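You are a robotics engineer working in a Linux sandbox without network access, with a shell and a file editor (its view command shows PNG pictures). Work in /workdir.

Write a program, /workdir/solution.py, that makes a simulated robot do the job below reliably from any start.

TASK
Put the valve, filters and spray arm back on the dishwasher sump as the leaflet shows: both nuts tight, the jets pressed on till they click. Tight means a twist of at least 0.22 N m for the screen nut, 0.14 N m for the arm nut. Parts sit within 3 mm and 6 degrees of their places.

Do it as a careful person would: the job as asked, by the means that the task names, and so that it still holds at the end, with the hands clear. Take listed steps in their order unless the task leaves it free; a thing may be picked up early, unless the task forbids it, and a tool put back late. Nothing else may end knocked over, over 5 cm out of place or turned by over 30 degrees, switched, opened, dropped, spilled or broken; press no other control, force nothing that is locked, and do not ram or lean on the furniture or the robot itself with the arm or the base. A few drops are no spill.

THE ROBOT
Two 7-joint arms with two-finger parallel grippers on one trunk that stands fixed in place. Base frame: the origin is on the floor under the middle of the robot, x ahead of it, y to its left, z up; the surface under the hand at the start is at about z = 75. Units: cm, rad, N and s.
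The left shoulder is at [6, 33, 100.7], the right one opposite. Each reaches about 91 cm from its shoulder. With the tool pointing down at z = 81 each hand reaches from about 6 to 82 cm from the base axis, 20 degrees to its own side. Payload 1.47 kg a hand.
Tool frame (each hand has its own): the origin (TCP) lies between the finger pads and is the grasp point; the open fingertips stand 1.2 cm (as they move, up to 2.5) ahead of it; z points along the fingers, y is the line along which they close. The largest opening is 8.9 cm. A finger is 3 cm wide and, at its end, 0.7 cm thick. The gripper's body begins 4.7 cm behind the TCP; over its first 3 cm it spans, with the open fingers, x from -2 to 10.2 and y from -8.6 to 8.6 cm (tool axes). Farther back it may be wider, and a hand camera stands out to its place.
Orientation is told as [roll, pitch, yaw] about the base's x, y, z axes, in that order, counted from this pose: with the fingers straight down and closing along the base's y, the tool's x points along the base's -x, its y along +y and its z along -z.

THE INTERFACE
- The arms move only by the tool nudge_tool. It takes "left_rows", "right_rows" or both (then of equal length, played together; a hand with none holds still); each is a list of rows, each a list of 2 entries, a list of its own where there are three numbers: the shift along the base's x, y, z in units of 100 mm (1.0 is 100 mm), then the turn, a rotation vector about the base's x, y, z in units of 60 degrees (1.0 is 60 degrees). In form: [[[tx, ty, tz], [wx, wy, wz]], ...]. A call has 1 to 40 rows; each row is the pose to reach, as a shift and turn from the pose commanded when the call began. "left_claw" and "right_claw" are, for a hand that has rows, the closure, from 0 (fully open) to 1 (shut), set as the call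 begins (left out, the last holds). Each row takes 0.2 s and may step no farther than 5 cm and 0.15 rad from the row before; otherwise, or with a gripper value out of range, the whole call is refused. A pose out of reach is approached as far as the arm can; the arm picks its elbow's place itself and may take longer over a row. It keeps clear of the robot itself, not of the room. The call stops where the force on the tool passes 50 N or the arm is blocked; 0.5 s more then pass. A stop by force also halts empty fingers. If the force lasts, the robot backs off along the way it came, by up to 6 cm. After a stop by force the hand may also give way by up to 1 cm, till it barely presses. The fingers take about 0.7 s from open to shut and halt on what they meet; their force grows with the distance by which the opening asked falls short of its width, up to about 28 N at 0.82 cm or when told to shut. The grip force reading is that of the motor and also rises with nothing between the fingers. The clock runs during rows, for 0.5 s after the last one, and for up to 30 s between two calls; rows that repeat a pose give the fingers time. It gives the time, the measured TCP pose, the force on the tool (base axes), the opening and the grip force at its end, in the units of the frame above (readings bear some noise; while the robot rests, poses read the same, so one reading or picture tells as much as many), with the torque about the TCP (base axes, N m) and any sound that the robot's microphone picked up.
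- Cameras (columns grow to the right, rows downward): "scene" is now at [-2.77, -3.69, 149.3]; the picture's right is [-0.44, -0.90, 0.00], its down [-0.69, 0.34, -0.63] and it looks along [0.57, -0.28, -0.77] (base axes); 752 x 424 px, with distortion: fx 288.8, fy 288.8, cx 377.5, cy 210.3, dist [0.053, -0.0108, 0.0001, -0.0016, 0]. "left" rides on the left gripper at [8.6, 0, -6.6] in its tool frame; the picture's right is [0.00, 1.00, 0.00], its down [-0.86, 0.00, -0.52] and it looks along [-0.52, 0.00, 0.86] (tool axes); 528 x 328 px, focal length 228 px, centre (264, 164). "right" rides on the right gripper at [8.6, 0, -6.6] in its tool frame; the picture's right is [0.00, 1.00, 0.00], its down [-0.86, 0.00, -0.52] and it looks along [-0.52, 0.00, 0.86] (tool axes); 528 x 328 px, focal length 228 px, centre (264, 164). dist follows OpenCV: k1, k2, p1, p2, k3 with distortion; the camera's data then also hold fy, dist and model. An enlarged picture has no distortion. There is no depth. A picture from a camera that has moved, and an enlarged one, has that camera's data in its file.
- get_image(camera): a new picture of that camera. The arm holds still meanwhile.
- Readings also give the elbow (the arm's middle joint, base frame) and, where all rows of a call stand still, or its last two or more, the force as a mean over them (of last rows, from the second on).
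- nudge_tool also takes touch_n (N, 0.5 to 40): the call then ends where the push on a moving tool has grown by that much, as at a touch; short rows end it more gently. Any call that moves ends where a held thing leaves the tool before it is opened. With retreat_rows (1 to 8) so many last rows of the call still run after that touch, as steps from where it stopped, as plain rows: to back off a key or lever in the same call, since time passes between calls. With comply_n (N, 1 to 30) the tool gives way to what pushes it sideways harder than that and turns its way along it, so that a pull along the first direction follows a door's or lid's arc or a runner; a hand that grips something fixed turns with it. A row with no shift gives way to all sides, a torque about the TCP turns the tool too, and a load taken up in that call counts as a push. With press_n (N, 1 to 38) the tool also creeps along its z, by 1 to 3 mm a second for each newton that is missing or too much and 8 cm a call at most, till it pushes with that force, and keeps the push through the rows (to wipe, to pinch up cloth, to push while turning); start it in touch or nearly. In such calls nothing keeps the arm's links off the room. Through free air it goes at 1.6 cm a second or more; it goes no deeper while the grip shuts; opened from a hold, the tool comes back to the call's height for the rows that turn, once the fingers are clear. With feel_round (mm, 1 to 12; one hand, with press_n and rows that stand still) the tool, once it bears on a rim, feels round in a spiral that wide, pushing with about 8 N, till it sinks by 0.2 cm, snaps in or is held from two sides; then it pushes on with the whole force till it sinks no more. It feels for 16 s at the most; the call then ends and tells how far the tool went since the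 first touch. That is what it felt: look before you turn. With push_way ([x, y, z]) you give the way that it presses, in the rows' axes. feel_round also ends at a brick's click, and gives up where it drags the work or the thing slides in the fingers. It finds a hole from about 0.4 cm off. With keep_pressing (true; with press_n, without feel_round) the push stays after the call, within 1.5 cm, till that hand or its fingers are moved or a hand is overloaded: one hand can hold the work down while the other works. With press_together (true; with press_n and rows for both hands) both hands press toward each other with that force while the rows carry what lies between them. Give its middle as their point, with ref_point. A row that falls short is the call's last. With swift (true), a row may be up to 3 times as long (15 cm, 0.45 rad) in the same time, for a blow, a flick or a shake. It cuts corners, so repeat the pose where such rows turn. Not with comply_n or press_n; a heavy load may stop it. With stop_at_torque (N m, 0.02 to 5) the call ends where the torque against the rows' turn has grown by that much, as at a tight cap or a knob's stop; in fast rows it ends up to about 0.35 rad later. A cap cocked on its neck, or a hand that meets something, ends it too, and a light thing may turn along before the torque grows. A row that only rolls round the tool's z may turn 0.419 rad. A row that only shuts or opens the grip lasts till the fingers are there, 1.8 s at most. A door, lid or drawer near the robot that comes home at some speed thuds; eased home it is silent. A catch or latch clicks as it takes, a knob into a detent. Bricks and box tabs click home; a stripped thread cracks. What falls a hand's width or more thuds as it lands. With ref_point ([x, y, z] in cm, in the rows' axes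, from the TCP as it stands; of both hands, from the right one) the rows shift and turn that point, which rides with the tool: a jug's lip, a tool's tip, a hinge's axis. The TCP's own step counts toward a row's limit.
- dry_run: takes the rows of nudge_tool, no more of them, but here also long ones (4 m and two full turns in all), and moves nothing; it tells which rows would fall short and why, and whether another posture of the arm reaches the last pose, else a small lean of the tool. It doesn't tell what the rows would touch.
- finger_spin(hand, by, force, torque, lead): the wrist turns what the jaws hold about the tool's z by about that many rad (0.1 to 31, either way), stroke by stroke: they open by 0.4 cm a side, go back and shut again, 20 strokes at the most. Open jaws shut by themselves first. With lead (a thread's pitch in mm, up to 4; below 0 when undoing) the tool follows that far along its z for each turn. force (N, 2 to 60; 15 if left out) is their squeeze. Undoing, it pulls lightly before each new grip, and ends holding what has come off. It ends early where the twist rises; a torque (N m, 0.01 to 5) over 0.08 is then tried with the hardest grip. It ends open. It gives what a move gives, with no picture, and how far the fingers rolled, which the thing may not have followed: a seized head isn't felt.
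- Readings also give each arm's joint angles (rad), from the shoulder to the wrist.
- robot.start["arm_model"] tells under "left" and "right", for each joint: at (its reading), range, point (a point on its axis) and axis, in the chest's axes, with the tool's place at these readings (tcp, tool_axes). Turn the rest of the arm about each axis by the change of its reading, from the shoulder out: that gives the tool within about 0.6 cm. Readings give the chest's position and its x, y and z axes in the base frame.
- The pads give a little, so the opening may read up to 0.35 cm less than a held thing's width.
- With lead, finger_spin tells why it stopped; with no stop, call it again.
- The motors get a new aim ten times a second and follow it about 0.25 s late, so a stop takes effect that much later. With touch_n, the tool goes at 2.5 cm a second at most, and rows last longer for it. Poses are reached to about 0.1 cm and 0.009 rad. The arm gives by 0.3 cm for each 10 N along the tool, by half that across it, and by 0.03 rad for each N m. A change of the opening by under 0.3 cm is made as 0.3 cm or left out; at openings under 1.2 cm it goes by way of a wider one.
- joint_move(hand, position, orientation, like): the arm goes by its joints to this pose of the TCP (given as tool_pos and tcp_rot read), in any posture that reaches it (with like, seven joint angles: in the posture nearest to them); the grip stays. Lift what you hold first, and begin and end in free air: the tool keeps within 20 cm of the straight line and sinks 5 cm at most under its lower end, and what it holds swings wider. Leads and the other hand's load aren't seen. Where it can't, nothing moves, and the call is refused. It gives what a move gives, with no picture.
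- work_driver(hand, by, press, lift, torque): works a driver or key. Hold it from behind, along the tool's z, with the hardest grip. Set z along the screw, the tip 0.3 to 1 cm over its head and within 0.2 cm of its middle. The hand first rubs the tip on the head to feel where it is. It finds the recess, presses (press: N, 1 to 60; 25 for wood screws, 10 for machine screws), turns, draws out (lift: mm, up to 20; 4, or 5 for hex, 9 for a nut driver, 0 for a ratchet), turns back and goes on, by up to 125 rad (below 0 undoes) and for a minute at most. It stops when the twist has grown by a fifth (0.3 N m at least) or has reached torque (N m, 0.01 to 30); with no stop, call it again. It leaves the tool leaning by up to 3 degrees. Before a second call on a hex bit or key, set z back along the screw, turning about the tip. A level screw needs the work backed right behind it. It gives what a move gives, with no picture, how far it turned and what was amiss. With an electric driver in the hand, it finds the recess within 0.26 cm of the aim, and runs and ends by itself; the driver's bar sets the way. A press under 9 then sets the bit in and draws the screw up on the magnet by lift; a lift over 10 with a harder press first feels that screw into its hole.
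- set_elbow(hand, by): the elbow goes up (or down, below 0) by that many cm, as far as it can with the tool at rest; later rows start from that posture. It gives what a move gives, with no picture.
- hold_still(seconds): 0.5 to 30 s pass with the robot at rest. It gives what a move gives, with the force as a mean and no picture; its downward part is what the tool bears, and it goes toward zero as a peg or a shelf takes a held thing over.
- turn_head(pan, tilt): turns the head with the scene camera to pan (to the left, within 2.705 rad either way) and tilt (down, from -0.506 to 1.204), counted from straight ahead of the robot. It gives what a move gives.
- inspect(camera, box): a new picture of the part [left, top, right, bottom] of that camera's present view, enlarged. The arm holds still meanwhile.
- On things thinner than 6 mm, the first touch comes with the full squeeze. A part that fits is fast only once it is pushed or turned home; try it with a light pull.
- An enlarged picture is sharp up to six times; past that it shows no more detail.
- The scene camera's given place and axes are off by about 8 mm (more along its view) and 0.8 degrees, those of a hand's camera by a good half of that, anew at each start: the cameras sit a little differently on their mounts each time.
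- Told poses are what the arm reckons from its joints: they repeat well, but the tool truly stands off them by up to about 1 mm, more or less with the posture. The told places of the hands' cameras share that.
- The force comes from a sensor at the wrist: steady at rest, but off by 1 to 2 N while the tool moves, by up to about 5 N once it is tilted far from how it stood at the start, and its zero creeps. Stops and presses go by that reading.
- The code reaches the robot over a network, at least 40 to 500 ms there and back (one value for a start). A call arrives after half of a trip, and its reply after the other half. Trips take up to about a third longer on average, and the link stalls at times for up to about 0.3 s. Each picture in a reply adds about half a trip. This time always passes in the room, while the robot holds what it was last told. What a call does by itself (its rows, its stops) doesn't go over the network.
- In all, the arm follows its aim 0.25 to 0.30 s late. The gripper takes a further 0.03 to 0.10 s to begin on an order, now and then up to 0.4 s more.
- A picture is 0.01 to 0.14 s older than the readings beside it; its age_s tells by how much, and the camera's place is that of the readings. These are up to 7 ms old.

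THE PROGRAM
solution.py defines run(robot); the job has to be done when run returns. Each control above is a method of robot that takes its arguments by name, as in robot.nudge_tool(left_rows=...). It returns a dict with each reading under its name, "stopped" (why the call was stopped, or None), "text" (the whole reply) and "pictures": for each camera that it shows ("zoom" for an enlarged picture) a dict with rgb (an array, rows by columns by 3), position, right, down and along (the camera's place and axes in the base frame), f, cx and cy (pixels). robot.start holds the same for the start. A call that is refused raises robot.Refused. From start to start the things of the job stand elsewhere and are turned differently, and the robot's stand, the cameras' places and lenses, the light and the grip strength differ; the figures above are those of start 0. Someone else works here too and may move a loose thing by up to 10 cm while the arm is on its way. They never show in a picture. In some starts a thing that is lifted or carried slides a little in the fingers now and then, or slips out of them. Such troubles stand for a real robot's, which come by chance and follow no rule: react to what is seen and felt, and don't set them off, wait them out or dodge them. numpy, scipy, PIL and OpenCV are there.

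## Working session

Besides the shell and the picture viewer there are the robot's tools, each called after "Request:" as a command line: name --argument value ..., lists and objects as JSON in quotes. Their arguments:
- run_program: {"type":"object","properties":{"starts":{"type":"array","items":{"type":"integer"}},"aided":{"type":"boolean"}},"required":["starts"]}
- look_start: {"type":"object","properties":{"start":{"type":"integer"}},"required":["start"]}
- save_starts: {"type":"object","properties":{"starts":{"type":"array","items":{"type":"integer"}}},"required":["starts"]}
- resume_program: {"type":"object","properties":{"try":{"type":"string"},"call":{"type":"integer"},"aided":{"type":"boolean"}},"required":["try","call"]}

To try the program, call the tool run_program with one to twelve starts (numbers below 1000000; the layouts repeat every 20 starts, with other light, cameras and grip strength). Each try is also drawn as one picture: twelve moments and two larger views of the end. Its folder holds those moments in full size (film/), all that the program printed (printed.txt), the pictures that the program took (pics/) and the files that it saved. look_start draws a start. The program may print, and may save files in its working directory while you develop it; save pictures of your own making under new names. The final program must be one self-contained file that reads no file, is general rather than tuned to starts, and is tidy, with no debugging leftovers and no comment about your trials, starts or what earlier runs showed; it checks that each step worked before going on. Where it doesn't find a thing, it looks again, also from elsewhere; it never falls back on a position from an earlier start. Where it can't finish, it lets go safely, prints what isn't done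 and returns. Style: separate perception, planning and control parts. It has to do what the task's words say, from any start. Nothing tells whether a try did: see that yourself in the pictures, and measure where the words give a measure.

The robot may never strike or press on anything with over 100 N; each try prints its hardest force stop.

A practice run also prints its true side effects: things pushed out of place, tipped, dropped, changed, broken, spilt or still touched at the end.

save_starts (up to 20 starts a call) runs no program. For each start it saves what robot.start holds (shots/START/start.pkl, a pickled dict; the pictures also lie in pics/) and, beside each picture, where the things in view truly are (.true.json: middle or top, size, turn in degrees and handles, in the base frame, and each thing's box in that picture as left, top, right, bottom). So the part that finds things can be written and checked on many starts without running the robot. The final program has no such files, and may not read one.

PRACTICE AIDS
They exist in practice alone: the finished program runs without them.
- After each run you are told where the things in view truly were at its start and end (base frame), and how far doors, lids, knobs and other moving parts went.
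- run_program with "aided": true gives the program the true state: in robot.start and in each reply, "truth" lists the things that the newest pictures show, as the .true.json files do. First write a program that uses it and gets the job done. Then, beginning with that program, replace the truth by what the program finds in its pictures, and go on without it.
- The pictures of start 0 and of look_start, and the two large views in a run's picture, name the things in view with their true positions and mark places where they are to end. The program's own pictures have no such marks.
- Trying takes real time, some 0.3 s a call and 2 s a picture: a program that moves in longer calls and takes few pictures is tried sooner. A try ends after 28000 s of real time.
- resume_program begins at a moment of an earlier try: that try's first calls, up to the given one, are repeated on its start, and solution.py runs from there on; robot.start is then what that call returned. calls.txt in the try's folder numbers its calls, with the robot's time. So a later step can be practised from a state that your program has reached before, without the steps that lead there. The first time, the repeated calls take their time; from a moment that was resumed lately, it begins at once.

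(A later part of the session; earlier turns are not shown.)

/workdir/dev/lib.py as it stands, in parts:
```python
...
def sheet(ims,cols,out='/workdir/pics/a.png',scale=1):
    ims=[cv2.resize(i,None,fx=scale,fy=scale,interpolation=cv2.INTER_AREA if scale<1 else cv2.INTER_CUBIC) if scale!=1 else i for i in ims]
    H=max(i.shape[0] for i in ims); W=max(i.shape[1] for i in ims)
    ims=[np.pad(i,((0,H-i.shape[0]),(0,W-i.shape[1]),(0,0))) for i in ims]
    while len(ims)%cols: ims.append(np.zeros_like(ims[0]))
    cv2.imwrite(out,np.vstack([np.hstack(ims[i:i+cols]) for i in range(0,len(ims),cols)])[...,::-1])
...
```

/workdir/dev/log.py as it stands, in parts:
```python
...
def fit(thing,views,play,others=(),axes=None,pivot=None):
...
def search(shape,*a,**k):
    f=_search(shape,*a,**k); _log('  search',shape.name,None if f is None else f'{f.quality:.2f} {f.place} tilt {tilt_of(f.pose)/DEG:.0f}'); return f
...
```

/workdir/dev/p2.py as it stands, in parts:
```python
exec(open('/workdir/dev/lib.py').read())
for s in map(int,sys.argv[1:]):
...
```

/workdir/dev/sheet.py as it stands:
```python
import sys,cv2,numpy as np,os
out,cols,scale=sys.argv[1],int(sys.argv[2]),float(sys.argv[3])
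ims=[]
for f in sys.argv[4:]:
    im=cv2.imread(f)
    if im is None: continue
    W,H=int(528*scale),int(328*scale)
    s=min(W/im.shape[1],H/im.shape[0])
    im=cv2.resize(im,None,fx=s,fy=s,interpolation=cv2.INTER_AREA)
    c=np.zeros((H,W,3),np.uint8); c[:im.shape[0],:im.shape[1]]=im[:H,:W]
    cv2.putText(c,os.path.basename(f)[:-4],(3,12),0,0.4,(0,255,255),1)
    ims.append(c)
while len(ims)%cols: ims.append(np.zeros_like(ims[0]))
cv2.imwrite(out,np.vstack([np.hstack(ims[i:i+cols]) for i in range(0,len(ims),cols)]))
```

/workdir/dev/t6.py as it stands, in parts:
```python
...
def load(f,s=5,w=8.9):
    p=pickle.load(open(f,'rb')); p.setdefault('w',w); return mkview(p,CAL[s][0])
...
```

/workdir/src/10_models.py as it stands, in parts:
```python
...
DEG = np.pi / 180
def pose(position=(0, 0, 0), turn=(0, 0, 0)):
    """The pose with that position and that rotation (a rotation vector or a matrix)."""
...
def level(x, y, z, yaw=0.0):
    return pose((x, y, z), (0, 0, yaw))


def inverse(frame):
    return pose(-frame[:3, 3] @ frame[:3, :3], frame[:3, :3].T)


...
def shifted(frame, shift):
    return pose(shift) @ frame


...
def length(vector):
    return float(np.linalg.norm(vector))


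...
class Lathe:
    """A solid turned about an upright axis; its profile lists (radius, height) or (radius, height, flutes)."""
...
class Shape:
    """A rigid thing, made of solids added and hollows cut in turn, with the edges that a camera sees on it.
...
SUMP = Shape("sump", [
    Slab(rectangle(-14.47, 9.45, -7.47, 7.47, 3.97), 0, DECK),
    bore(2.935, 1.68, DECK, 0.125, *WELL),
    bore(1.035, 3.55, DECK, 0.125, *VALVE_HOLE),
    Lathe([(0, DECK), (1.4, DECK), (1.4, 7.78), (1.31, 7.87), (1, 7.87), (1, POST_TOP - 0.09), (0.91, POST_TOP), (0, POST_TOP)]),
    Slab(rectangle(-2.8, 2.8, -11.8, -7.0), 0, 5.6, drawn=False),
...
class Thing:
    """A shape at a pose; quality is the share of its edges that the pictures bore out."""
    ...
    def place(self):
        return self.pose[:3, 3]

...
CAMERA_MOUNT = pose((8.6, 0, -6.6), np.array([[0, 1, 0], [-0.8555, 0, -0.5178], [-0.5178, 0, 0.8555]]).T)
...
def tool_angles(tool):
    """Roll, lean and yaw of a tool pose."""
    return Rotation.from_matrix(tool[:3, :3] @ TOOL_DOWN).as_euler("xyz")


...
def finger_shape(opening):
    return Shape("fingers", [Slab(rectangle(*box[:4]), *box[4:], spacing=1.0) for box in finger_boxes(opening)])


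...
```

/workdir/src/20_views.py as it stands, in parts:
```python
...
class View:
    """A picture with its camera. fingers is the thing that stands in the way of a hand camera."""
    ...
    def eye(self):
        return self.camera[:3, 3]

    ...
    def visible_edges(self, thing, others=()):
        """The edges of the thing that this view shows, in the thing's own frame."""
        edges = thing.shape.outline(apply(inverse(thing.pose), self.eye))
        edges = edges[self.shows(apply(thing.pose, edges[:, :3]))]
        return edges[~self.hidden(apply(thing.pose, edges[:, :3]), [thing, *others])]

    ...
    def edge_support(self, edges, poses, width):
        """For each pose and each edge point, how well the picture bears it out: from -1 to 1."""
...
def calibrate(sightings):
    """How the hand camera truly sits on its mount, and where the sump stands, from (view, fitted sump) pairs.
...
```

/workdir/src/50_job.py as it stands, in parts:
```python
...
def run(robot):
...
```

```bash
cd /workdir; awk '/take screen$/{f=1} f' runs/028_start7/log.txt | cut -c1-170 | head -48; awk '$1>150 && $1<200' runs/028_start7/trace.txt | cut -c1-130
```

```text
[134] take screen
[134] pick screen
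[140]   fit006 pick screen q 0.67 d [ 0.03 -0.04  0.  ] at [ 86.02 -34.22  75.  ] yaw -84.2 tilt 0.0
[140] close_on
[146]      sink -> 0.01 [ 86.25 -40.29  78.42] [   0.   23. -174.] F [ 0.4 -2.2 -0.5] w 2.84
[148]      close_on -> None [ 86.22 -40.31  78.36] [  -0.   22. -174.] F [ 0.3 -2.2 -0.9] w 1.19
[148]   fit007 grip screen q 0.71 d [ 0.03  0.07 -0.02] at [ 86.05 -34.15  74.98] yaw -84.2 tilt 0.4
[148] put_in screen
[148]         truth filter screen [ 64.4 -27.5  93.3] 90.0 1
[152]   fit008 grip screen q 0.49 d [-0.07 -0.    0.01] at [ 64.4  -29.98  92.31] yaw -90.3 tilt 0.2
[152]   fit009 sight sump q 0.82 d [0.05 0.   0.  ] at [ 64.48 -29.95  75.05] yaw -0.1 tilt 0.0
[152]         truth filter screen [ 64.5 -27.5  89.4] 90.0 1
[155]         truth filter screen [ 64.6 -27.5  83.8] 90.0 0
[164]      through [ 64.11 -36.07  86.22] F [ 0.3 -2.5 -1.8] w 1.19 ['stopped in row 40 (right hand): TOUCH']
[164]      sink -> 0.7 [ 64.11 -36.07  86.22] [  0.  23. 180.] F [ 0.3 -2.5 -1.8] w 1.19
[166]         truth filter screen [ 64.5 -27.4  83.5] 90.0 1
[168]         truth filter screen [ 64.5 -27.5  83.2] 90.0 1
[170]      press -> True [ 64.01 -36.05  85.59] [  0.  23. 180.] F [ 0.  -2.4 -1.7] w 1.19
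[171]      sink -> 0.06 [ 64.02 -36.06  85.58] [  0.  23. 180.] F [ 0.  -2.4 -1.8] w 1.19
[171]         truth filter screen [ 64.6 -27.5  82.1] 90.0 0
[174]   fit010 confirm screen q 0.46 d [ 0.   -0.05  0.1 ] at [ 64.49 -30.    81.25] yaw -90.6 tilt 0.0
[174] turn_to screen
[177]   fit011 measure_turn sump q 0.60 d [ 0.04 -0.    0.  ] at [ 64.48 -29.95  75.05] yaw -0.0 tilt 0.0
[177]   fit012 measure_turn screen q 0.42 d [ 0.01 -0.06  0.  ] at [ 64.5  -30.01  81.15] yaw -90.6 tilt 0.0
[182] close_on
[185]      sink -> -0.03 [ 64.39 -35.97  83.98] [ 0.  0. 89.] F [ 0.2 -0.4  0.1] w 5.91
[187]      close_on -> None [ 64.4  -35.97  84.02] [ 0.  0. 89.] F [-0.6 -0.4  0.9] w 4.39
[187]         truth filter screen [ 62.1 -30.   82.2] 180.0 0
[193]   fit013 measure_turn sump q 0.40 d [-0.05  0.01  0.  ] at [ 64.39 -29.94  75.05] yaw -0.1 tilt 0.0
[193]   fit014 measure_turn screen q 0.24 d [-0.1   0.11  0.  ] at [ 64.39 -29.84  81.15] yaw 0.1 tilt 0.0
[193]   fit015 measure_turn screen q 0.24 d [-0.1   0.11  0.  ] at [ 64.38 -29.84  81.15] yaw 0.0 tilt 0.0
[193] !! SETBACK the screen isn't to be seen on the post
[193] take screen
[193] turn_to screen
[193]         truth check valve [ 68.9 -26.4  79.9] 126.0 0
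[193]         truth filter screen [ 57.5 -29.9  89.9] 180.0 29
[193]         truth dishwasher sump [ 61.  -31.9  81.4] -178.0 0
[197]   fit016 measure_turn sump q 0.11 d [0.19 0.05 0.  ] at [ 64.62 -29.91  75.05] yaw -0.2 tilt 0.0
[197]   fit017 measure_turn screen q 0.07 d [ 0.06 -0.01  0.  ] at [ 64.55 -29.96  81.15] yaw -3.8 tilt 0.0
[197]   fit018 measure_turn screen q 0.08 d [ 0.06 -0.01  0.  ] at [ 64.54 -29.96  81.15] yaw -3.8 tilt 0.0
[197] !! SETBACK the screen isn't to be seen on the post
[197] take screen
[197] turn_to screen
[200]   fit019 measure_turn sump q 0.08 d [-0.02  0.04  0.  ] at [ 64.41 -29.92  75.05] yaw -0.1 tilt 0.0
[200]   fit020 measure_turn screen q 0.07 d [0.08 0.04 0.  ] at [ 64.56 -29.92  81.15] yaw -4.4 tilt 0.0
[200]   fit021 measure_turn screen q 0.07 d [0.08 0.04 0.  ] at [ 64.57 -29.92  81.15] yaw -4.4 tilt 0.0
[200] !! SETBACK the screen isn't to be seen on the post
[200] take screen
152.1 through 1 63.946 -36.098 95.679 0.014 -0.012 0.011 -0.106 -0.2 -0.166 -0.2 -2.5 -2.1 1.19
155.0 settle 1 64.068 -36.093 91.773 -0.018 0.003 0.007 -0.106 -0.192 -0.029 0.3 -2.3 -2.0 1.19
163.6 through 0 64.05 -36.09 85.821 0.06 0.02 0.399 0.0 0.0 0.0 0.3 -2.5 -1.8 1.19
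164.8 press 1 64.11 -36.079 86.094 0.0 -0.021 0.076 0.159 0.114 0.066 -0.7 -2.2 -0.1 1.19
166.1 press 1 64.065 -36.074 86.044 -0.045 -0.096 -0.055 0.0 0.0 0.0 0.0 -1.9 -2.1 1.19
167.3 press 1 64.052 -36.056 85.905 -0.052 0.017 -0.015 -0.0 -0.0 -0.115 0.0 -2.7 -2.0 1.19
168.5 press 1 64.038 -36.074 85.77 -0.078 -0.085 -0.05 0.0 0.0 0.0 0.3 -2.4 -1.9 1.19
169.7 press 1 64.038 -36.079 85.64 -0.028 0.029 -0.049 0.0 0.0 0.0 0.0 -2.4 -1.7 1.19
170.6 through 1 64.038 -36.079 85.573 -0.018 0.019 0.007 0.0 0.0 0.0 0.0 -2.4 -1.8 1.19
172.2 set_opening 1 64.038 -36.079 85.573 -0.028 0.019 -0.013 0.0 0.0 0.0 0.2 -2.5 -0.7 2.84
174.2 through 1 64.038 -36.079 92.073 -0.048 -0.011 -0.003 0.0 0.0 0.0 0.3 -2.4 -0.9 2.84
176.8 through 1 64.434 -29.953 96.047 0.016 -0.037 -0.027 0.169 -0.085 -0.052 0.1 -0.9 -0.6 2.84
182.1 through 1 64.407 -36.001 87.006 -0.007 0.031 0.024 0.001 0.115 0.114 0.0 -0.6 0.0 5.91
183.3 settle 1 64.407 -36.001 87.03 -0.007 0.001 0.0 0.001 0.115 0.229 0.1 -0.7 -0.1 5.91
185.4 through 1 64.4 -36.0 84.006 -0.01 0.03 -0.026 0.001 0.057 -0.0 0.2 -0.4 0.1 5.91
187.2 set_opening 1 64.4 -36.0 84.006 0.0 0.03 0.014 -0.001 -0.057 -0.516 -0.6 -0.4 0.9 4.39
193.4 through 1 70.533 -29.972 84.006 -0.033 0.012 0.034 -0.172 -0.286 -0.311 -1.4 -1.7 0.0 4.39
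197.1 through 1 64.434 -29.953 96.047 0.026 -0.047 0.023 0.113 0.202 -0.062 0.1 -1.4 -1.5 4.39
199.7 through 1 64.434 -29.953 96.047 -0.004 0.133 -0.007 0.113 0.202 -0.062 0.4 -1.3 -1.6 4.39
```

```bash
cd /workdir && awk '/take screen nut/{f=1} /put_in screen nut/{f=0} f' runs/028_start12/log.txt | cut -c1-170; awk '/take arm nut/{f=1} /take first jet/{f=0} f' runs/028_start12/log.txt | cut -c1-170; grep "search" runs/028_start12/log.txt | head -13
```

```text
[204] take screen nut
[204] pick screen nut
[209]   fit020 pick screen nut q 0.68 d [-0.13 -0.14  0.  ] at [ 45.5  -33.16  75.  ] yaw 13.6 tilt 0.0
[209] close_on
[212]         truth screen nut [ 46.2 -25.4  75.9] -153.0 0
[216]      sink -> -0.03 [ 45.52 -33.14  77.84] [   0.   -0. -180.] F [ 0.7  0.4 -0.3] w 6.52
[221] !! SETBACK the fingers didn't get hold
[221] take screen nut
[221] pick screen nut
[222]   fit021 pick screen nut q 0.02 d [0.32 0.13 0.  ] at [ 45.83 -33.04  75.  ] yaw 10.6 tilt 0.0
[222] !! SETBACK the screen nut isn't where it was
[222] take screen nut
[228]   search screen nut 0.68 [ 46.09 -25.34  75.  ] tilt 0
[228] pick screen nut
[232]   fit022 pick screen nut q 0.68 d [ 0.01 -0.03  0.  ] at [ 46.11 -25.37  75.  ] yaw 12.0 tilt 0.0
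[232] close_on
[238]      sink -> 0.05 [ 46.08 -25.43  77.92] [ -0.  -0. 165.] F [ 0.3  0.7 -0.1] w 6.59
[240]      close_on -> None [ 46.07 -25.43  77.93] [ -0.  -0. 165.] F [ 0.3  0.7 -0.2] w 4.88
[240]   fit023 grip screen nut q 0.62 d [-0.01  0.03 -0.02] at [ 46.09 -25.35  74.98] yaw 11.9 tilt 0.9
[571] take arm nut
[571] pick arm nut
[575]   fit057 pick arm nut q 0.60 d [ 0.14 -0.09  0.  ] at [ 37.83 -27.37  75.  ] yaw 10.6 tilt 0.0
[575] close_on
[581]      sink -> -0.02 [ 37.8  -27.41  78.07] [  0.   0. 180.] F [ 0.3  0.8 -0.2] w 5.53
[583]      close_on -> None [ 37.81 -27.4   78.08] [  0.   0. 180.] F [0.4 0.7 0.1] w 3.95
[583]   fit058 grip arm nut q 0.59 d [-0.07  0.02 -0.2 ] at [ 37.76 -27.35  74.8 ] yaw 11.7 tilt 0.7
[583] put_in arm nut
[583]         truth arm nut [ 69.3 -25.   93.3] -9.0 1
[588]   fit059 grip arm nut q 0.47 d [-0.26 -0.03 -0.16] at [ 69.15 -25.    92.07] yaw 8.1 tilt 0.1
[588]   fit060 sight sump q 0.63 d [0.02 0.02 0.  ] at [ 69.42 -24.97  74.98] yaw -0.4 tilt 0.0
[588]         truth arm nut [ 69.3 -25.   89.4] -2.0 1
[591]         truth arm nut [ 69.5 -25.   88.3] -4.0 0
[594]      through [ 69.39 -25.    90.26] F [ 3.3 -0.1  0.3] w 3.88 ['stopped in row 8 (right hand): TOUCH']
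[594]      sink -> -0.0 [ 69.39 -25.    90.26] [   0.    1. -171.] F [ 3.3 -0.1  0.3] w 3.88
[598]   fit061 confirm arm nut q 0.59 d [ 0.04  0.02 -0.23] at [ 69.46 -24.95  87.07] yaw 11.1 tilt 0.0
[598] tighten arm nut
[603] close_on
[607]      sink -> -0.05 [ 69.41 -24.99  90.34] [ 0.  0. 90.] F [0.8 0.5 0.4] w 5.6
[609]      close_on -> None [ 69.41 -25.    90.38] [ 0.  0. 90.] F [1.  0.7 0.2] w 4.01
[609]      yield_sideways -> None [ 69.41 -25.    90.38] [ 0.  0. 90.] F [1.  0.7 0.2] w 4.01
[614] close_on
[618]      sink -> -0.0 [ 69.43 -25.01  90.37] [  0.   0. 180.] F [ 0.7  0.7 -0.1] w 5.57
[619]      close_on -> None [ 69.43 -25.    90.51] [  0.   0. 180.] F [0.1 0.3 2.3] w 4.01
[619]      yield_sideways -> None [ 69.43 -25.    90.51] [  0.   0. 180.] F [0.1 0.3 2.3] w 4.01
[647]      <genexpr> [ 69.39 -24.98  90.42] F [ 0.5  0.4 -0.1] w 5.87 ['fingers rolled: 6.283', 'strokes: 4']
[647]         truth arm nut [ 69.5 -25.   87.9] 10.0 0
[679]      <genexpr> [ 69.26 -24.9   91.16] F [0.1 0.8 0.6] w 0.0 ['fingers rolled: 5.934', 'strokes: 3', 'stopped: the grip shut on nothing']
[681]      <genexpr> [ 69.28 -24.92  91.16] F [0.2 1.  0.2] w 0.0 ['fingers rolled: 0.0', 'strokes: 0', 'stopped: the jaws are shut, and hold nothing']
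[684]      <genexpr> [ 69.28 -24.92  91.16] F [0.3 0.8 0.2] w 0.0 ['fingers rolled: 0.0', 'strokes: 0', 'stopped: the jaws are shut, and hold nothing']
[686]      <genexpr> [ 69.28 -24.92  91.16] F [0.  0.9 0.1] w 0.0 ['fingers rolled: 0.0', 'strokes: 0', 'stopped: the jaws are shut, and hold nothing']
[688]      <genexpr> [ 69.28 -24.92  91.16] F [0.1 0.8 0.2] w 0.0 ['fingers rolled: 0.0', 'strokes: 0', 'stopped: the jaws are shut, and hold nothing']
[692]      swing -> True [ 69.43 -25.08  95.95] [  0.  10. 180.] F [ 0.1  0.1 -0.4] w 5.6
[694]   fit062 tighten arm nut q 0.58 d [ 0.05  0.02 -0.  ] at [ 69.47 -24.95  86.7 ] yaw 23.0 tilt 0.0
[694] !! SETBACK the arm nut isn't screwed home
[694] take arm nut
[694] tighten arm nut
[699] close_on
[703]      sink -> -0.09 [ 69.38 -24.97  89.7 ] [-0.  0. 90.] F [0.1 0.4 0.2] w 5.6
[705]      close_on -> None [ 69.41 -24.95  89.83] [-0.  0. 90.] F [2.3 0.6 0.8] w 3.91
[708]      yield_sideways -> None [ 69.41 -24.95  89.83] [-0. -0. 89.] F [0.2 0.5 0.5] w 3.91
[713] close_on
[716]      sink -> -0.06 [ 69.29 -24.95  89.79] [ -0.   0. 180.] F [0.3 0.5 0.1] w 5.53
[718]      close_on -> None [ 69.32 -25.01  89.84] [  0.  -0. 180.] F [ 0.3 -1.2  0.3] w 3.91
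[720]      yield_sideways -> None [ 69.32 -25.01  89.84] [  0.  -0. 180.] F [0.4 0.6 0.5] w 3.91
[748]      <genexpr> [ 69.43 -25.    89.7 ] F [-0.1  0.3  0.2] w 5.93 ['fingers rolled: 6.283', 'strokes: 4']
[760]      <genexpr> [ 69.42 -24.99  89.71] F [ 0.1  0.4 -0.2] w 5.79 ['fingers rolled: 0.035', 'strokes: 2', 'stopped: the twist at the wrist rose to the torque asked fo
[764]      swing -> True [ 69.43 -24.99  95.95] [  0.  10. 180.] F [-0.2  0.4 -0.2] w 5.47
[766]   fit063 tighten arm nut q 0.61 d [ 0.04  0.   -0.22] at [ 69.46 -24.97  86.48] yaw 19.4 tilt 0.0
[26]   search leaflet 0.68 [ 74.27 -42.85  75.  ] tilt 0
[26]   search sump 0.67 [ 69.23 -24.4   75.  ] tilt 0
[79]   search screen 0.78 [ 92.46 -30.53  75.  ] tilt 0
[79]   search spray arm 0.42 [ 66.32 -12.25  75.  ] tilt 0
[79]   search coarse filter 0.65 [ 40.9  -45.12  75.  ] tilt 0
[79]   search screen nut 0.60 [ 45.63 -33.03  75.  ] tilt 0
[79]   search fine filter 0.71 [ 41.68 -16.59  75.  ] tilt 0
[79]   search ring 0.73 [ 31.58 -24.71  75.  ] tilt 0
[79]   search ring 0.73 [ 33.04 -14.99  75.  ] tilt 0
[79]   search valve 0.72 [ 50.23 -27.02  75.  ] tilt 0
[79]   search jet 0.49 [ 51.86 -21.49  75.  ] tilt 0
[79]   search jet 0.44 [ 36.41 -35.59  75.  ] tilt 0
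[79]   search arm nut 0.62 [ 37.69 -27.28  75.  ] tilt 0
```

```bash
cd /workdir && cat > dev/st1.py <<'EOF'
import re,glob,sys,numpy as np,collections
np.set_printoptions(precision=2,suppress=True,linewidth=170)
S=collections.defaultdict(list)
for f in sorted(sum([glob.glob(f'runs/{r}_*/log.txt') for r in sys.argv[1:]],[])):
    prev=''
    for l in open(f):
        m=re.search(r'fit\d+ (\w+) (.+?) q ([-\d.]+) d \[(.+?)\].*tilt ([\d.]+)',l)
        if m:
            who=m[1]
            if who=='grip' and 'close_on' in prev: who='rest'
            if who=='sight': who='sight:'+step
            S[(m[2],who)].append([float(m[3]),*map(float,m[4].split()),float(m[5])])
        if ' take ' in l: step=l.split(' take ')[1].strip()
        if 'truth' not in l: prev=l
for k in sorted(S):
    a=np.array(S[k]); print(f'{k[0]:14s}{k[1]:22s} n {len(a):3d} q min {a[:,0].min():.2f} med {np.median(a[:,0]):.2f}  d med',np.median(a[:,1:4],0),'sd',a[:,1:4].std(0),f'tilt max {a[:,4].max():.1f}')
EOF
python3 dev/st1.py 028 027_start[056]  2>/dev/null| cut -c1-150; python3 - <<'EOF'
import glob,numpy as np
np.set_printoptions(precision=3,suppress=True,linewidth=170)
R=[l.split() for f in glob.glob('/workdir/runs/028_*/trace.txt') for l in open(f)]
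for who in ['through','settle','set_opening','press']:
    a=np.array([[float(x) for x in r[3:]] for r in R if r[1]==who and r[2]=='1']); print(who,len(a),'mean',a[:,3:9].mean(0),'sd',a[:,3:9].std(0))
EOF
```

```text
arm nut       confirm                n   9 q min 0.52 med 0.56  d med [ 0.01  0.01 -0.19] sd [0.02 0.02 0.04] tilt max 0.0
arm nut       grip                   n  11 q min 0.27 med 0.43  d med [-0.21 -0.02 -0.17] sd [0.09 0.04 0.07] tilt max 32.8
arm nut       pick                   n   9 q min 0.56 med 0.67  d med [0.12 0.05 0.  ] sd [0.07 0.06 0.  ] tilt max 0.0
arm nut       rest                   n   9 q min 0.59 med 0.64  d med [-0.13  0.04 -0.2 ] sd [0.04 0.08 0.03] tilt max 0.9
arm nut       tighten                n  10 q min 0.54 med 0.58  d med [ 0.04  0.01 -0.21] sd [0.03 0.01 0.07] tilt max 0.0
coarse filter confirm                n   9 q min 0.48 med 0.50  d med [ 0.04 -0.04  0.  ] sd [0.02 0.04 0.08] tilt max 0.0
coarse filter grip                   n  13 q min 0.59 med 0.62  d med [ 0.02  0.06 -0.01] sd [0.16 0.06 0.17] tilt max 0.5
coarse filter pick                   n   9 q min 0.66 med 0.69  d med [-0.03 -0.01  0.  ] sd [0.08 0.06 0.  ] tilt max 0.0
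coarse filter rest                   n   9 q min 0.63 med 0.70  d med [ 0.01  0.02 -0.02] sd [0.05 0.03 0.03] tilt max 0.5
fine filter   confirm                n   9 q min 0.57 med 0.61  d med [ 0.05 -0.01 -0.01] sd [0.03 0.02 0.04] tilt max 0.0
fine filter   grip                   n   9 q min 0.63 med 0.67  d med [0.05 0.01 0.04] sd [0.03 0.02 0.03] tilt max 0.4
fine filter   pick                   n   9 q min 0.63 med 0.72  d med [-0.02  0.03  0.  ] sd [0.05 0.07 0.  ] tilt max 0.0
fine filter   rest                   n   9 q min 0.67 med 0.72  d med [0.04 0.04 0.03] sd [0.03 0.03 0.02] tilt max 0.1
fine filter   sight:coarse filter    n   9 q min 0.65 med 0.72  d med [ 0.03 -0.01  0.  ] sd [0.04 0.02 0.  ] tilt max 0.0
jet           confirm                n  18 q min 0.74 med 0.79  d med [-0.11  0.02  0.05] sd [0.04 0.06 0.03] tilt max 0.0
jet           grip                   n  25 q min 0.62 med 0.68  d med [ 0.   -0.03 -0.02] sd [0.07 0.12 0.09] tilt max 1.2
jet           pick                   n  23 q min 0.79 med 0.83  d med [0.02 0.01 0.  ] sd [0.07 0.08 0.  ] tilt max 0.0
jet           rest                   n  23 q min 0.62 med 0.69  d med [0.03 0.02 0.03] sd [0.04 0.07 0.03] tilt max 0.9
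ring          confirm                n  18 q min 0.65 med 0.73  d med [-0.01  0.01 -0.01] sd [0.03 0.04 0.05] tilt max 0.0
ring          grip                   n  20 q min 0.59 med 0.66  d med [-0.04  0.01 -0.03] sd [0.07 0.03 0.07] tilt max 0.9
ring          pick                   n  18 q min 0.75 med 0.77  d med [0.03 0.   0.  ] sd [0.04 0.08 0.  ] tilt max 0.0
ring          rest                   n  18 q min 0.69 med 0.73  d med [ 0.01 -0.01  0.01] sd [0.03 0.05 0.03] tilt max 0.4
screen        confirm                n  10 q min 0.43 med 0.46  d med [-0.04 -0.04  0.04] sd [0.06 0.07 0.04] tilt max 0.0
screen        grip                   n  13 q min 0.31 med 0.45  d med [ 0.02  0.01 -0.01] sd [0.05 0.04 0.21] tilt max 16.4
screen        measure_turn           n  73 q min 0.06 med 0.43  d med [ 0.03 -0.01  0.  ] sd [0.07 0.05 0.  ] tilt max 0.0
screen        pick                   n  10 q min 0.56 med 0.66  d med [0.04 0.02 0.  ] sd [0.06 0.06 0.  ] tilt max 0.0
screen        rest                   n  10 q min 0.60 med 0.70  d med [-0.01  0.01 -0.06] sd [0.05 0.04 0.08] tilt max 0.7
screen        sight:fine filter      n   9 q min 0.57 med 0.60  d med [ 0.03 -0.03  0.  ] sd [0.04 0.06 0.  ] tilt max 0.0
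screen nut    confirm                n   9 q min 0.54 med 0.56  d med [-0.01  0.01  0.  ] sd [0.02 0.02 0.03] tilt max 0.0
screen nut    grip                   n   9 q min 0.65 med 0.68  d med [-0.04  0.    0.02] sd [0.05 0.03 0.04] tilt max 1.2
screen nut    pick                   n  11 q min 0.02 med 0.75  d med [0.01 0.05 0.  ] sd [0.12 0.07 0.  ] tilt max 0.0
screen nut    rest                   n   9 q min 0.62 med 0.70  d med [-0.03  0.   -0.01] sd [0.03 0.07 0.03] tilt max 1.3
screen nut    tighten                n   9 q min 0.54 med 0.55  d med [-0.02  0.    0.  ] sd [0.02 0.02 0.03] tilt max 0.0
spray arm     confirm                n   9 q min 0.46 med 0.51  d med [-0.06  0.01  0.04] sd [0.03 0.02 0.05] tilt max 0.0
spray arm     grip                   n   9 q min 0.50 med 0.55  d med [ 0.01 -0.02  0.02] sd [0.03 0.02 0.02] tilt max 0.5
spray arm     measure_turn           n  54 q min 0.42 med 0.52  d med [-0.05  0.01  0.  ] sd [0.06 0.03 0.  ] tilt max 0.0
spray arm     pick                   n  17 q min 0.55 med 0.59  d med [0.02 0.   0.  ] sd [0.08 0.38 0.  ] tilt max 2.8
spray arm     rest                   n  17 q min 0.53 med 0.62  d med [-0.04 -0.01 -0.04] sd [0.04 0.05 0.06] tilt max 2.8
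spray arm     sight:first jet        n  11 q min 0.56 med 0.58  d med [-0.09 -0.08  0.  ] sd [0.05 0.07 0.  ] tilt max 0.0
spray arm     sight:second jet       n   9 q min 0.52 med 0.57  d med [-0.01 -0.05  0.  ] sd [0.02 0.05 0.  ] tilt max 0.0
sump          measure_turn           n 119 q min 0.07 med 0.56  d med [ 0.05 -0.01  0.  ] sd [0.05 0.03 0.  ] tilt max 0.0
sump          sight:arm nut          n   9 q min 0.61 med 0.63  d med [ 0.01 -0.01  0.  ] sd [0.02 0.02 0.  ] tilt max 0.0
sump          sight:lower ring       n   9 q min 0.53 med 0.56  d med [ 0.03 -0.02  0.  ] sd [0.02 0.02 0.  ] tilt max 0.0
sump          sight:screen           n  11 q min 0.25 med 0.53  d med [0.05 0.01 0.  ] sd [0.03 0.05 0.  ] tilt max 0.0
sump          sight:screen nut       n   9 q min 0.40 med 0.44  d med [ 0.02 -0.01  0.  ] sd [0.02 0.02 0.  ] tilt max 0.0
sump          sight:spray arm        n   9 q min 0.68 med 0.72  d med [ 0.08 -0.01  0.  ] sd [0.01 0.02 0.  ] tilt max 0.0
sump          sight:upper ring       n   9 q min 0.48 med 0.55  d med [0.03 0.   0.  ] sd [0.02 0.02 0.  ] tilt max 0.0
sump          sight:valve            n  10 q min 0.57 med 0.65  d med [-0.02  0.01  0.  ] sd [0.03 0.04 0.  ] tilt max 0.0
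valve         confirm                n  10 q min 0.67 med 0.72  d med [-0.04 -0.01 -0.15] sd [0.03 0.04 0.07] tilt max 0.0
valve         grip                   n  10 q min 0.67 med 0.69  d med [-0.12  0.02 -0.14] sd [0.04 0.03 0.1 ] tilt max 0.9
valve         pick                   n  10 q min 0.72 med 0.78  d med [0.06 0.03 0.  ] sd [0.04 0.06 0.  ] tilt max 0.0
valve         rest                   n  10 q min 0.63 med 0.70  d med [-0.03  0.01 -0.06] sd [0.07 0.05 0.05] tilt max 1.0
through 1080 mean [ 0.001 -0.001 -0.     0.01  -0.005 -0.005] sd [0.052 0.042 0.057 0.163 0.183 0.175]
settle 519 mean [ 0.004 -0.002 -0.004  0.012 -0.006 -0.013] sd [0.04  0.04  0.041 0.174 0.174 0.186]
set_opening 379 mean [ 0.003  0.001  0.005 -0.008 -0.003 -0.003] sd [0.066 0.039 0.048 0.155 0.189 0.171]
press 203 mean [ 0.077  0.009  0.274  0.001 -0.159  0.021] sd [0.093 0.043 0.247 0.124 0.228 0.153]
```

```bash
cd /workdir && cat > dev/ovs.py <<'EOF'
import re,glob,sys,subprocess
pat,cols,scale,*runs=sys.argv[1:]
fs=[]
for r in runs:
    for f in sorted(glob.glob(f'/workdir/runs/{r}/log.txt')):
        for l in open(f):
            m=re.search(r'fit(\d+) ',l)
            if m and re.search(pat,l): fs.append(f[:-7]+f'ov/{m[1]}.jpg'); print(f.split('/')[-2],l.strip()[:120])
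subprocess.run(['python3','/workdir/dev/sheet.py','/workdir/pics/a.png',cols,scale,*fs[:24]])
EOF
python3 dev/ovs.py 'arm nut q' 3 1 028_start3 | cut -c1-130; python3 dev/ovs.py '(arm nut|pick valve|grip valve) q' 3 1 028_start3 >/dev/null
```

```text
028_start3 [569]   fit052 pick arm nut q 0.67 d [0.12 0.07 0.  ] at [ 36.61 -21.26  75.  ] yaw -4.1 tilt 0.0
028_start3 [577]   fit053 grip arm nut q 0.61 d [-0.16  0.04 -0.2 ] at [ 36.46 -21.23  74.8 ] yaw -3.8 tilt 0.9
028_start3 [582]   fit054 grip arm nut q 0.55 d [-0.21  0.02 -0.2 ] at [ 64.31 -29.95  92.06] yaw 0.1 tilt 0.4
028_start3 [592]   fit056 confirm arm nut q 0.56 d [ 0.01 -0.02 -0.19] at [ 64.57 -29.99  87.11] yaw 0.3 tilt 0.0
028_start3 [703]   fit057 tighten arm nut q 0.58 d [ 0.03 -0.   -0.2 ] at [ 64.59 -29.97  86.5 ] yaw 2.3 tilt 0.0
```

View /workdir/pics/a.png

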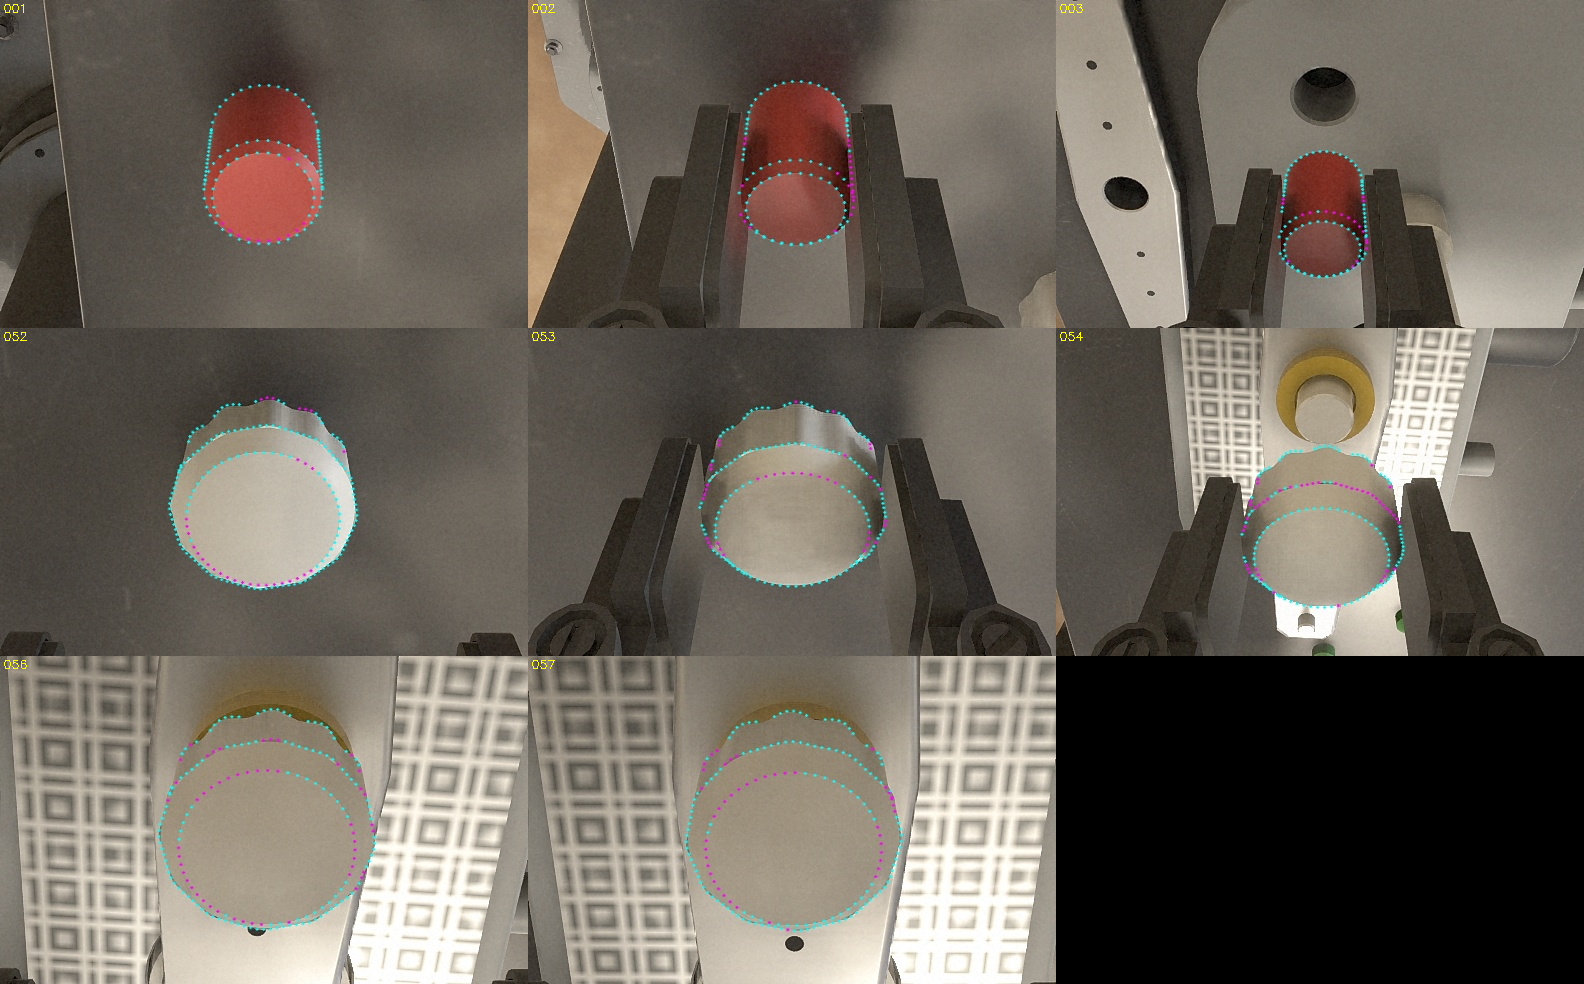

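```bash
cd /workdir && ls runs/028_start3/pics | head -30 | tr '\n' ' '; cat >> dev/lib.py <<'EOF'
def runpics(run):
    out=[]
    for f in sorted(glob.glob(f'/workdir/runs/{run}/pics/*.png')):
        if f.endswith(('right.png','zoom.png')): out.append(f)
    return out
def loadview(f,corr=np.eye(4),w=8.9):
    p=json.load(open(f[:-4]+'.json')); p['rgb']=cv2.imread(f)[...,::-1].copy()
    v=View(p,corr); v.tool=v.told@inverse(CAMERA_MOUNT); v.fingers=Thing(finger_shape(round(w,1)),v.tool); return v
def runcal(run):
    import re
    c=f'/tmp/cal_{run}.pkl'
    if os.path.exists(c): return pickle.load(open(c,'rb'))
    m=re.search(r'search sump [\d.]+ \[(.+?)\]',open(f'/workdir/runs/{run}/log.txt').read()); cur=Thing(SUMP,level(*map(float,m[1].split())))
    cv=[loadview(f) for f in [f for f in runpics(run) if f.endswith('zoom.png')][:5]]
    for play in ([1.5,1.5,.8,0,0,.05],[.2,.2,.2,.01,.01,.01]):
        corr,cur,worst=calibrate([(v,fit(cur,[v],play)) for v in cv])
        for v in cv: v.camera=v.told@corr
    pickle.dump((corr,cur.pose),open(c,'wb')); return corr,cur.pose
EOF
cat > dev/m1.py <<'EOF'
exec(open('/workdir/dev/lib.py').read())
import re
name=sys.argv[1]
if name=='arm nut':
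    P=np.array([1.95,0,1.99,1.58,1.59,2.0,0.06,0.025]); w=4.0
    mk=lambda p: Shape('arm nut',[Lathe([(0,p[1]),(p[0],p[1],p[6]),(p[2],p[3],p[7]),(p[4],p[5]),(0,p[5])])],period=np.pi/6); steps=np.array([.02]*6+[.01]*2)
else:
    P=np.array([.85,0,1,.15,2.41,.85,2.56]); w=2.0
    mk=lambda p: Shape('valve',[Lathe([(0,p[1]),(p[0],p[1]),(p[2],p[3]),(p[2],p[4]),(p[5],p[6]),(0,p[6])])],colour=(4,.65)); steps=np.array([.015,0,.008,.02,.02,.015,.02])
cases=[]
for s in (1,2,3,4,8,9,10,11,12):
    run=f'028_start{s}'; corr,_=runcal(run); L=open(f'/workdir/runs/{run}/log.txt').read()
    m=re.search(rf'pick {name} q.*? at \[(.+?)\] yaw ([-\d.]+)',L); at=np.array(list(map(float,m[1].split())))
    vs=[]
    for f in runpics(run):
        if f.endswith('zoom.png'):
            v=loadview(f,corr)
            if length(v.tool[:2,3]-at[:2])<1 and v.tool[2,3]<88: vs.append(loadview(f,corr,w if vs else w+1.6))
    cases.append([vs[:2],level(*at,float(m[2])*DEG)])
for it in range(4):
    sh=mk(P); T=[]
    for vs,p in cases:
        # shared x, own y
        a=fit(Thing(sh,p),vs,[.25,.25,0,0,0,.1 if sh.period else 0]); ax=level(0,0,0,tool_angles(vs[0].tool)[2])[:3,:3]
        T+=[(v,fit(a,[v],[0,.15,0,0,0,.1 if sh.period else 0],axes=ax)) for v in vs]
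    def score(p,dx=0):
        sh=mk(p); out=[]
        for v,t in T:
            th=Thing(sh,shifted(t.pose,dx*level(0,0,0,tool_angles(v.tool)[2])[:3,0])); e=v.visible_edges(th); out.append(v.edge_support(e,th.pose[None],1.5)[0].mean())
        return np.mean(out)
    best=score(P); dx=0
    for rep in range(3):
        for i in list(range(len(P)))+['h']:
            for sg in (1,-1):
                while True:
                    Q=P.copy(); d=dx
                    if i=='h': Q[[3,5] if name=='arm nut' else [4,6]]+=sg*.03; d=dx+sg*.02
                    elif steps[i]==0: break
                    else: Q[i]+=sg*steps[i]
                    sc=score(Q,d)
                    if sc>best+1e-4: best,P,dx=sc,Q,d
                    else: break
    sh=mk(P); dz=[]
    for (v,t) in T[1::2]:
        f=fit(Thing(sh,t.pose),[v],[.4,.15,.4,0,0,.1 if sh.period else 0]); dz.append(f.place[2]-75)
    print(it,P,round(best,3),dx,'rest dz',np.round(dz,2),flush=True)
EOF
(OMP_NUM_THREADS=1 python3 dev/m1.py 'arm nut' > /tmp/m1.txt 2>&1; OMP_NUM_THREADS=1 python3 dev/m1.py valve >> /tmp/m1.txt 2>&1); cat /tmp/m1.txt
```

```text
000_left.json 000_left.png 000_right.json 000_right.png 000_scene.json 000_scene.png 006_right.json 006_right.png 009_right.json 009_right.png 011_right.json 011_right.png 014_right.json 014_right.png 016_right.json 016_right.png 019_zoom.json 019_zoom.png 022_zoom.json 022_zoom.png 024_zoom.json 024_zoom.png 027_zoom.json 027_zoom.png 030_zoom.json 030_zoom.png 033_zoom.json 033_zoom.png 038_zoom.json 038_zoom.png 0 [1.93  0.04  1.97  1.54  1.57  1.92  0.04  0.015] 0.584 0 rest dz [ 0.03 -0.01 -0.01 -0.02  0.03 -0.   -0.05  0.01 -0.02]
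1 [1.93  0.04  1.97  1.52  1.59  1.9   0.04  0.015] 0.606 0 rest dz [ 0.01 -0.03 -0.01 -0.03  0.02 -0.01 -0.06 -0.   -0.04]
2 [1.95  0.06  1.97  1.5   1.59  1.9   0.04  0.015] 0.625 0 rest dz [ 0.02 -0.03 -0.01 -0.04  0.01 -0.02 -0.07  0.01 -0.03]
3 [1.97  0.08  1.97  1.5   1.59  1.88  0.04  0.015] 0.638 0 rest dz [ 0.03 -0.01  0.   -0.02  0.03  0.   -0.04  0.02 -0.02]
0 [0.85  0.    0.992 0.15  2.41  0.85  2.56 ] 0.701 0 rest dz [-0.01 -0.06 -0.04 -0.02 -0.04  0.   -0.06  0.02 -0.06]
1 [0.85  0.    0.992 0.15  2.41  0.85  2.56 ] 0.7 0 rest dz [-0.01 -0.06 -0.04 -0.02 -0.04  0.01 -0.06  0.02 -0.06]
2 [0.85  0.    0.992 0.15  2.41  0.85  2.56 ] 0.7 0 rest dz [-0.01 -0.06 -0.04 -0.02 -0.04  0.01 -0.06  0.02 -0.06]
3 [0.85  0.    0.992 0.15  2.41  0.85  2.56 ] 0.7 0 rest dz [-0.01 -0.06 -0.04 -0.02 -0.04  0.01 -0.06  0.02 -0.06]
```

```bash
cd /workdir && python3 - <<'EOF'
import re,glob
for f in sorted(glob.glob('runs/028_*/log.txt')+glob.glob('runs/027_start[056]/log.txt')):
    L=open(f).read().split('\n'); 
    for i,l in enumerate(L):
        m=re.search(r'fit\d+ grip (.+?) q ([-\d.]+) d \[(.+?)\].*tilt ([\d.]+)',l)
        if m:
            d=list(map(float,m[3].split()))
            if (abs(d[2])>.28 or abs(d[0])>.3 or abs(d[1])>.2 or float(m[4])>2): 
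                tr=[x for x in L[max(0,i-3):i] if 'truth' in x]
                print(f.split('/')[1],l[:112],'|',tr[-1].split('truth')[1] if tr else '')
EOF
grep -hE "press ->|sink ->" runs/028_*/log.txt | grep -c "press ->"; grep -hE "press -> False" runs/028_*/log.txt | cut -c1-120;  for s in 1 2 3 4 8 9 10 11 12; do echo -n "$s: "; grep -E " take |end" runs/028_start$s/log.txt | sed 's/\[\([0-9]*\)\].*/\1/' | tr '\n' ' '; echo; done
```

```text
027_start0 [151]   fit010 grip screen q 0.53 d [-0.13 -0.02 -0.42] at [ 69.39 -35.17  91.85] yaw -179.5 tilt 3.1 |  filter screen [ 71.9 -35.1  92.7] 0.0 3
027_start0 [151]   fit012 grip screen q 0.53 d [ 0.13 -0.14 -0.25] at [ 69.38 -35.17  91.85] yaw -179.5 tilt 3.0 |  filter screen [ 71.9 -35.1  92.7] 0.0 3
027_start0 [151]   fit013 grip screen q 0.53 d [-0.13 -0.   -0.4 ] at [ 69.39 -35.14  91.86] yaw -179.5 tilt 3.4 | 
027_start0 [644]   fit088 grip arm nut q 0.48 d [-0.33 -0.02 -0.25] at [ 69.33 -35.15  92.03] yaw 30.7 tilt 0.4 |  arm nut [ 69.3 -35.   93.3] 137.0 0
027_start0 [644]   fit090 grip arm nut q 0.31 d [-0.32 -0.01 -0.16] at [ 69.33 -35.15  92.12] yaw 32.6 tilt 21.9 |  arm nut [ 69.3 -35.   93.3] 137.0 0
027_start0 [644]   fit091 grip arm nut q 0.32 d [0.01 0.03 0.02] at [ 69.35 -35.12  92.14] yaw 33.9 tilt 21.9 | 
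027_start0 [795]   fit100 grip jet q 0.33 d [ 0.   -0.37 -0.02] at [ 56.88 -35.61  87.92] yaw -90.0 tilt 0.2 |  spray jet [ 56.8 -35.3  88.9] 107.0 0
027_start0 [795]   fit101 grip jet q 0.66 d [-0.08  0.27  0.28] at [ 56.8  -35.35  88.2 ] yaw -90.0 tilt 0.5 |  spray jet [ 56.8 -35.3  88.9] 107.0 0
027_start0 [795]   fit102 grip jet q 0.35 d [ 0.   -0.21  0.11] at [ 56.88 -35.45  88.05] yaw -90.0 tilt 2.0 | 
027_start0 [885]   fit118 grip jet q 0.41 d [ 0.   -0.31 -0.28] at [ 56.89 -35.54  87.75] yaw -89.4 tilt 0.0 | 
027_start0 [885]   fit120 grip jet q 0.40 d [ 0.   -0.15 -0.2 ] at [ 56.88 -35.39  87.83] yaw -89.4 tilt 3.0 | 
027_start5 [568]   fit064 grip arm nut q 0.54 d [-0.18  0.02 -0.3 ] at [ 64.51 -29.95  92.04] yaw -32.0 tilt 0.3 |  arm nut [ 64.4 -29.9  93.3] -135.0 1
027_start5 [568]   fit065 grip arm nut q 0.50 d [-0.25 -0.01 -0.36] at [ 64.44 -29.98  91.98] yaw -28.3 tilt 0.4 |  arm nut [ 64.4 -29.9  93.3] -135.0 1
027_start5 [568]   fit066 grip arm nut q 0.50 d [-0.26 -0.02 -0.37] at [ 64.43 -29.99  91.97] yaw -30.1 tilt 0.5 |  arm nut [ 64.4 -29.9  93.3] -135.0 1
027_start6 [534]   fit063 grip ring q 0.64 d [-0.32  0.09 -0.25] at [ 69.13 -24.86  92.26] yaw 179.6 tilt 1.0 | 
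027_start6 [534]   fit065 grip ring q 0.64 d [-0.33  0.09 -0.24] at [ 69.13 -24.86  92.26] yaw 179.6 tilt 0.9 | 
027_start6 [563]   fit072 grip arm nut q 0.26 d [-0.5  -0.03  0.13] at [ 68.91 -25.03  92.45] yaw 17.2 tilt 33.6 |  arm nut [ 69.3 -25.   93.3] 119.0 1
027_start6 [563]   fit073 grip arm nut q 0.29 d [ 0.04 -0.07  0.05] at [ 68.95 -25.1   92.49] yaw 18.9 tilt 33.6 | 
028_start10 [588]   fit059 grip arm nut q 0.28 d [-0.01 -0.05 -0.01] at [ 64.07 -35.02  92.33] yaw 0.4 tilt 32.8 |  arm nut [ 64.3 -35.1  93.3] 106.0 0
028_start12 [124]   fit003 grip valve q 0.74 d [-0.07  0.03 -0.3 ] at [ 74.9  -21.79  85.4 ] yaw 179.7 tilt 0.9 |  check valve [ 75.1 -21.9  86.9] -99.0 1
028_start12 [155]   fit008 grip screen q 0.55 d [ 0.13 -0.06 -0.8 ] at [ 69.58 -25.04  91.49] yaw -90.7 tilt 0.1 |  filter screen [ 69.6 -22.5  92.7] 89.0 2
028_start12 [441]   fit036 grip coarse filter q 0.64 d [0.28 0.09 0.39] at [ 60.86 -24.93  86.78] yaw -0.1 tilt 0.2 |  coarse filter [ 61.  -25.   89.8] 0.0 0
028_start12 [441]   fit037 grip coarse filter q 0.64 d [0.33 0.09 0.18] at [ 60.86 -24.93  86.79] yaw -0.1 tilt 0.0 |  coarse filter [ 61.  -25.   89.8] 0.0 0
028_start2 [665]   fit053 grip arm nut q 0.27 d [-0.01 -0.13 -0.06] at [ 68.89 -30.22  92.05] yaw 3.8 tilt 28.7 |  arm nut [ 69.4 -30.1  93.5] 109.0 1
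028_start3 [499]   fit041 grip spray arm q 0.57 d [ 0.01 -0.02 -0.03] at [ 62.03 -16.93  74.97] yaw -179.9 tilt 2.8 | 
028_start3 [518]   fit043 grip spray arm q 0.65 d [-0.03  0.06 -0.04] at [ 62.02 -14.81  74.93] yaw -177.6 tilt 2.8 | 
028_start4 [132]   fit003 grip valve q 0.68 d [-0.19  0.02 -0.43] at [ 74.9 -21.7  85.4] yaw 179.9 tilt 0.2 |  check valve [ 74.9 -21.7  86.8] 35.0 0
028_start4 [465]   fit039 grip coarse filter q 0.60 d [0.35 0.12 0.44] at [ 60.65 -24.79  86.69] yaw 179.5 tilt 0.3 |  coarse filter [ 60.7 -24.8  89.8] -180.0 0
028_start8 [753]   fit067 grip jet q 0.69 d [-0.07 -0.23 -0.19] at [ 51.75 -30.15  88.05] yaw -89.9 tilt 0.4 |  spray jet [ 51.7 -30.1  88.8] -8.0 0
028_start8 [843]   fit082 grip jet q 0.69 d [-0.08 -0.34 -0.32] at [ 51.77 -30.33  87.88] yaw -89.7 tilt 0.1 |  spray jet [ 51.7 -30.3  88.6] 139.0 0
028_start8 [843]   fit083 grip jet q 0.68 d [-0.08 -0.23 -0.16] at [ 51.77 -30.32  87.88] yaw -89.7 tilt 0.2 |  spray jet [ 51.7 -30.3  88.6] 139.0 0
028_start9 [163]   fit009 grip screen q 0.31 d [0.01 0.07 0.04] at [ 69.03 -24.96  92.5 ] yaw 89.8 tilt 16.4 |  filter screen [ 69.5 -27.5  93.3] -90.0 0
48
[281]      press -> False [ 69.54 -24.97  85.03] [   1.    2. -175.] F [-0.9 -0.5  7.1] w 4.88
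1: 80 138 220 392 423 464 505 562 590 740 817 960 
2: 89 152 224 399 438 488 534 603 644 801 852 968 
3: 82 139 220 384 415 448 486 536 565 703 750 843 
4: 83 144 241 414 445 482 525 579 610 761 803 901 
8: 84 143 218 384 419 453 495 550 585 731 772 871 
9: 84 144 299 467 504 542 580 614 644 798 838 935 
10: 81 144 219 386 421 454 485 540 571 722 761 858 
11: 83 142 233 402 433 466 497 550 579 729 768 908 
12: 79 135 204 221 222 390 420 456 495 541 571 694 766 835 973 
```

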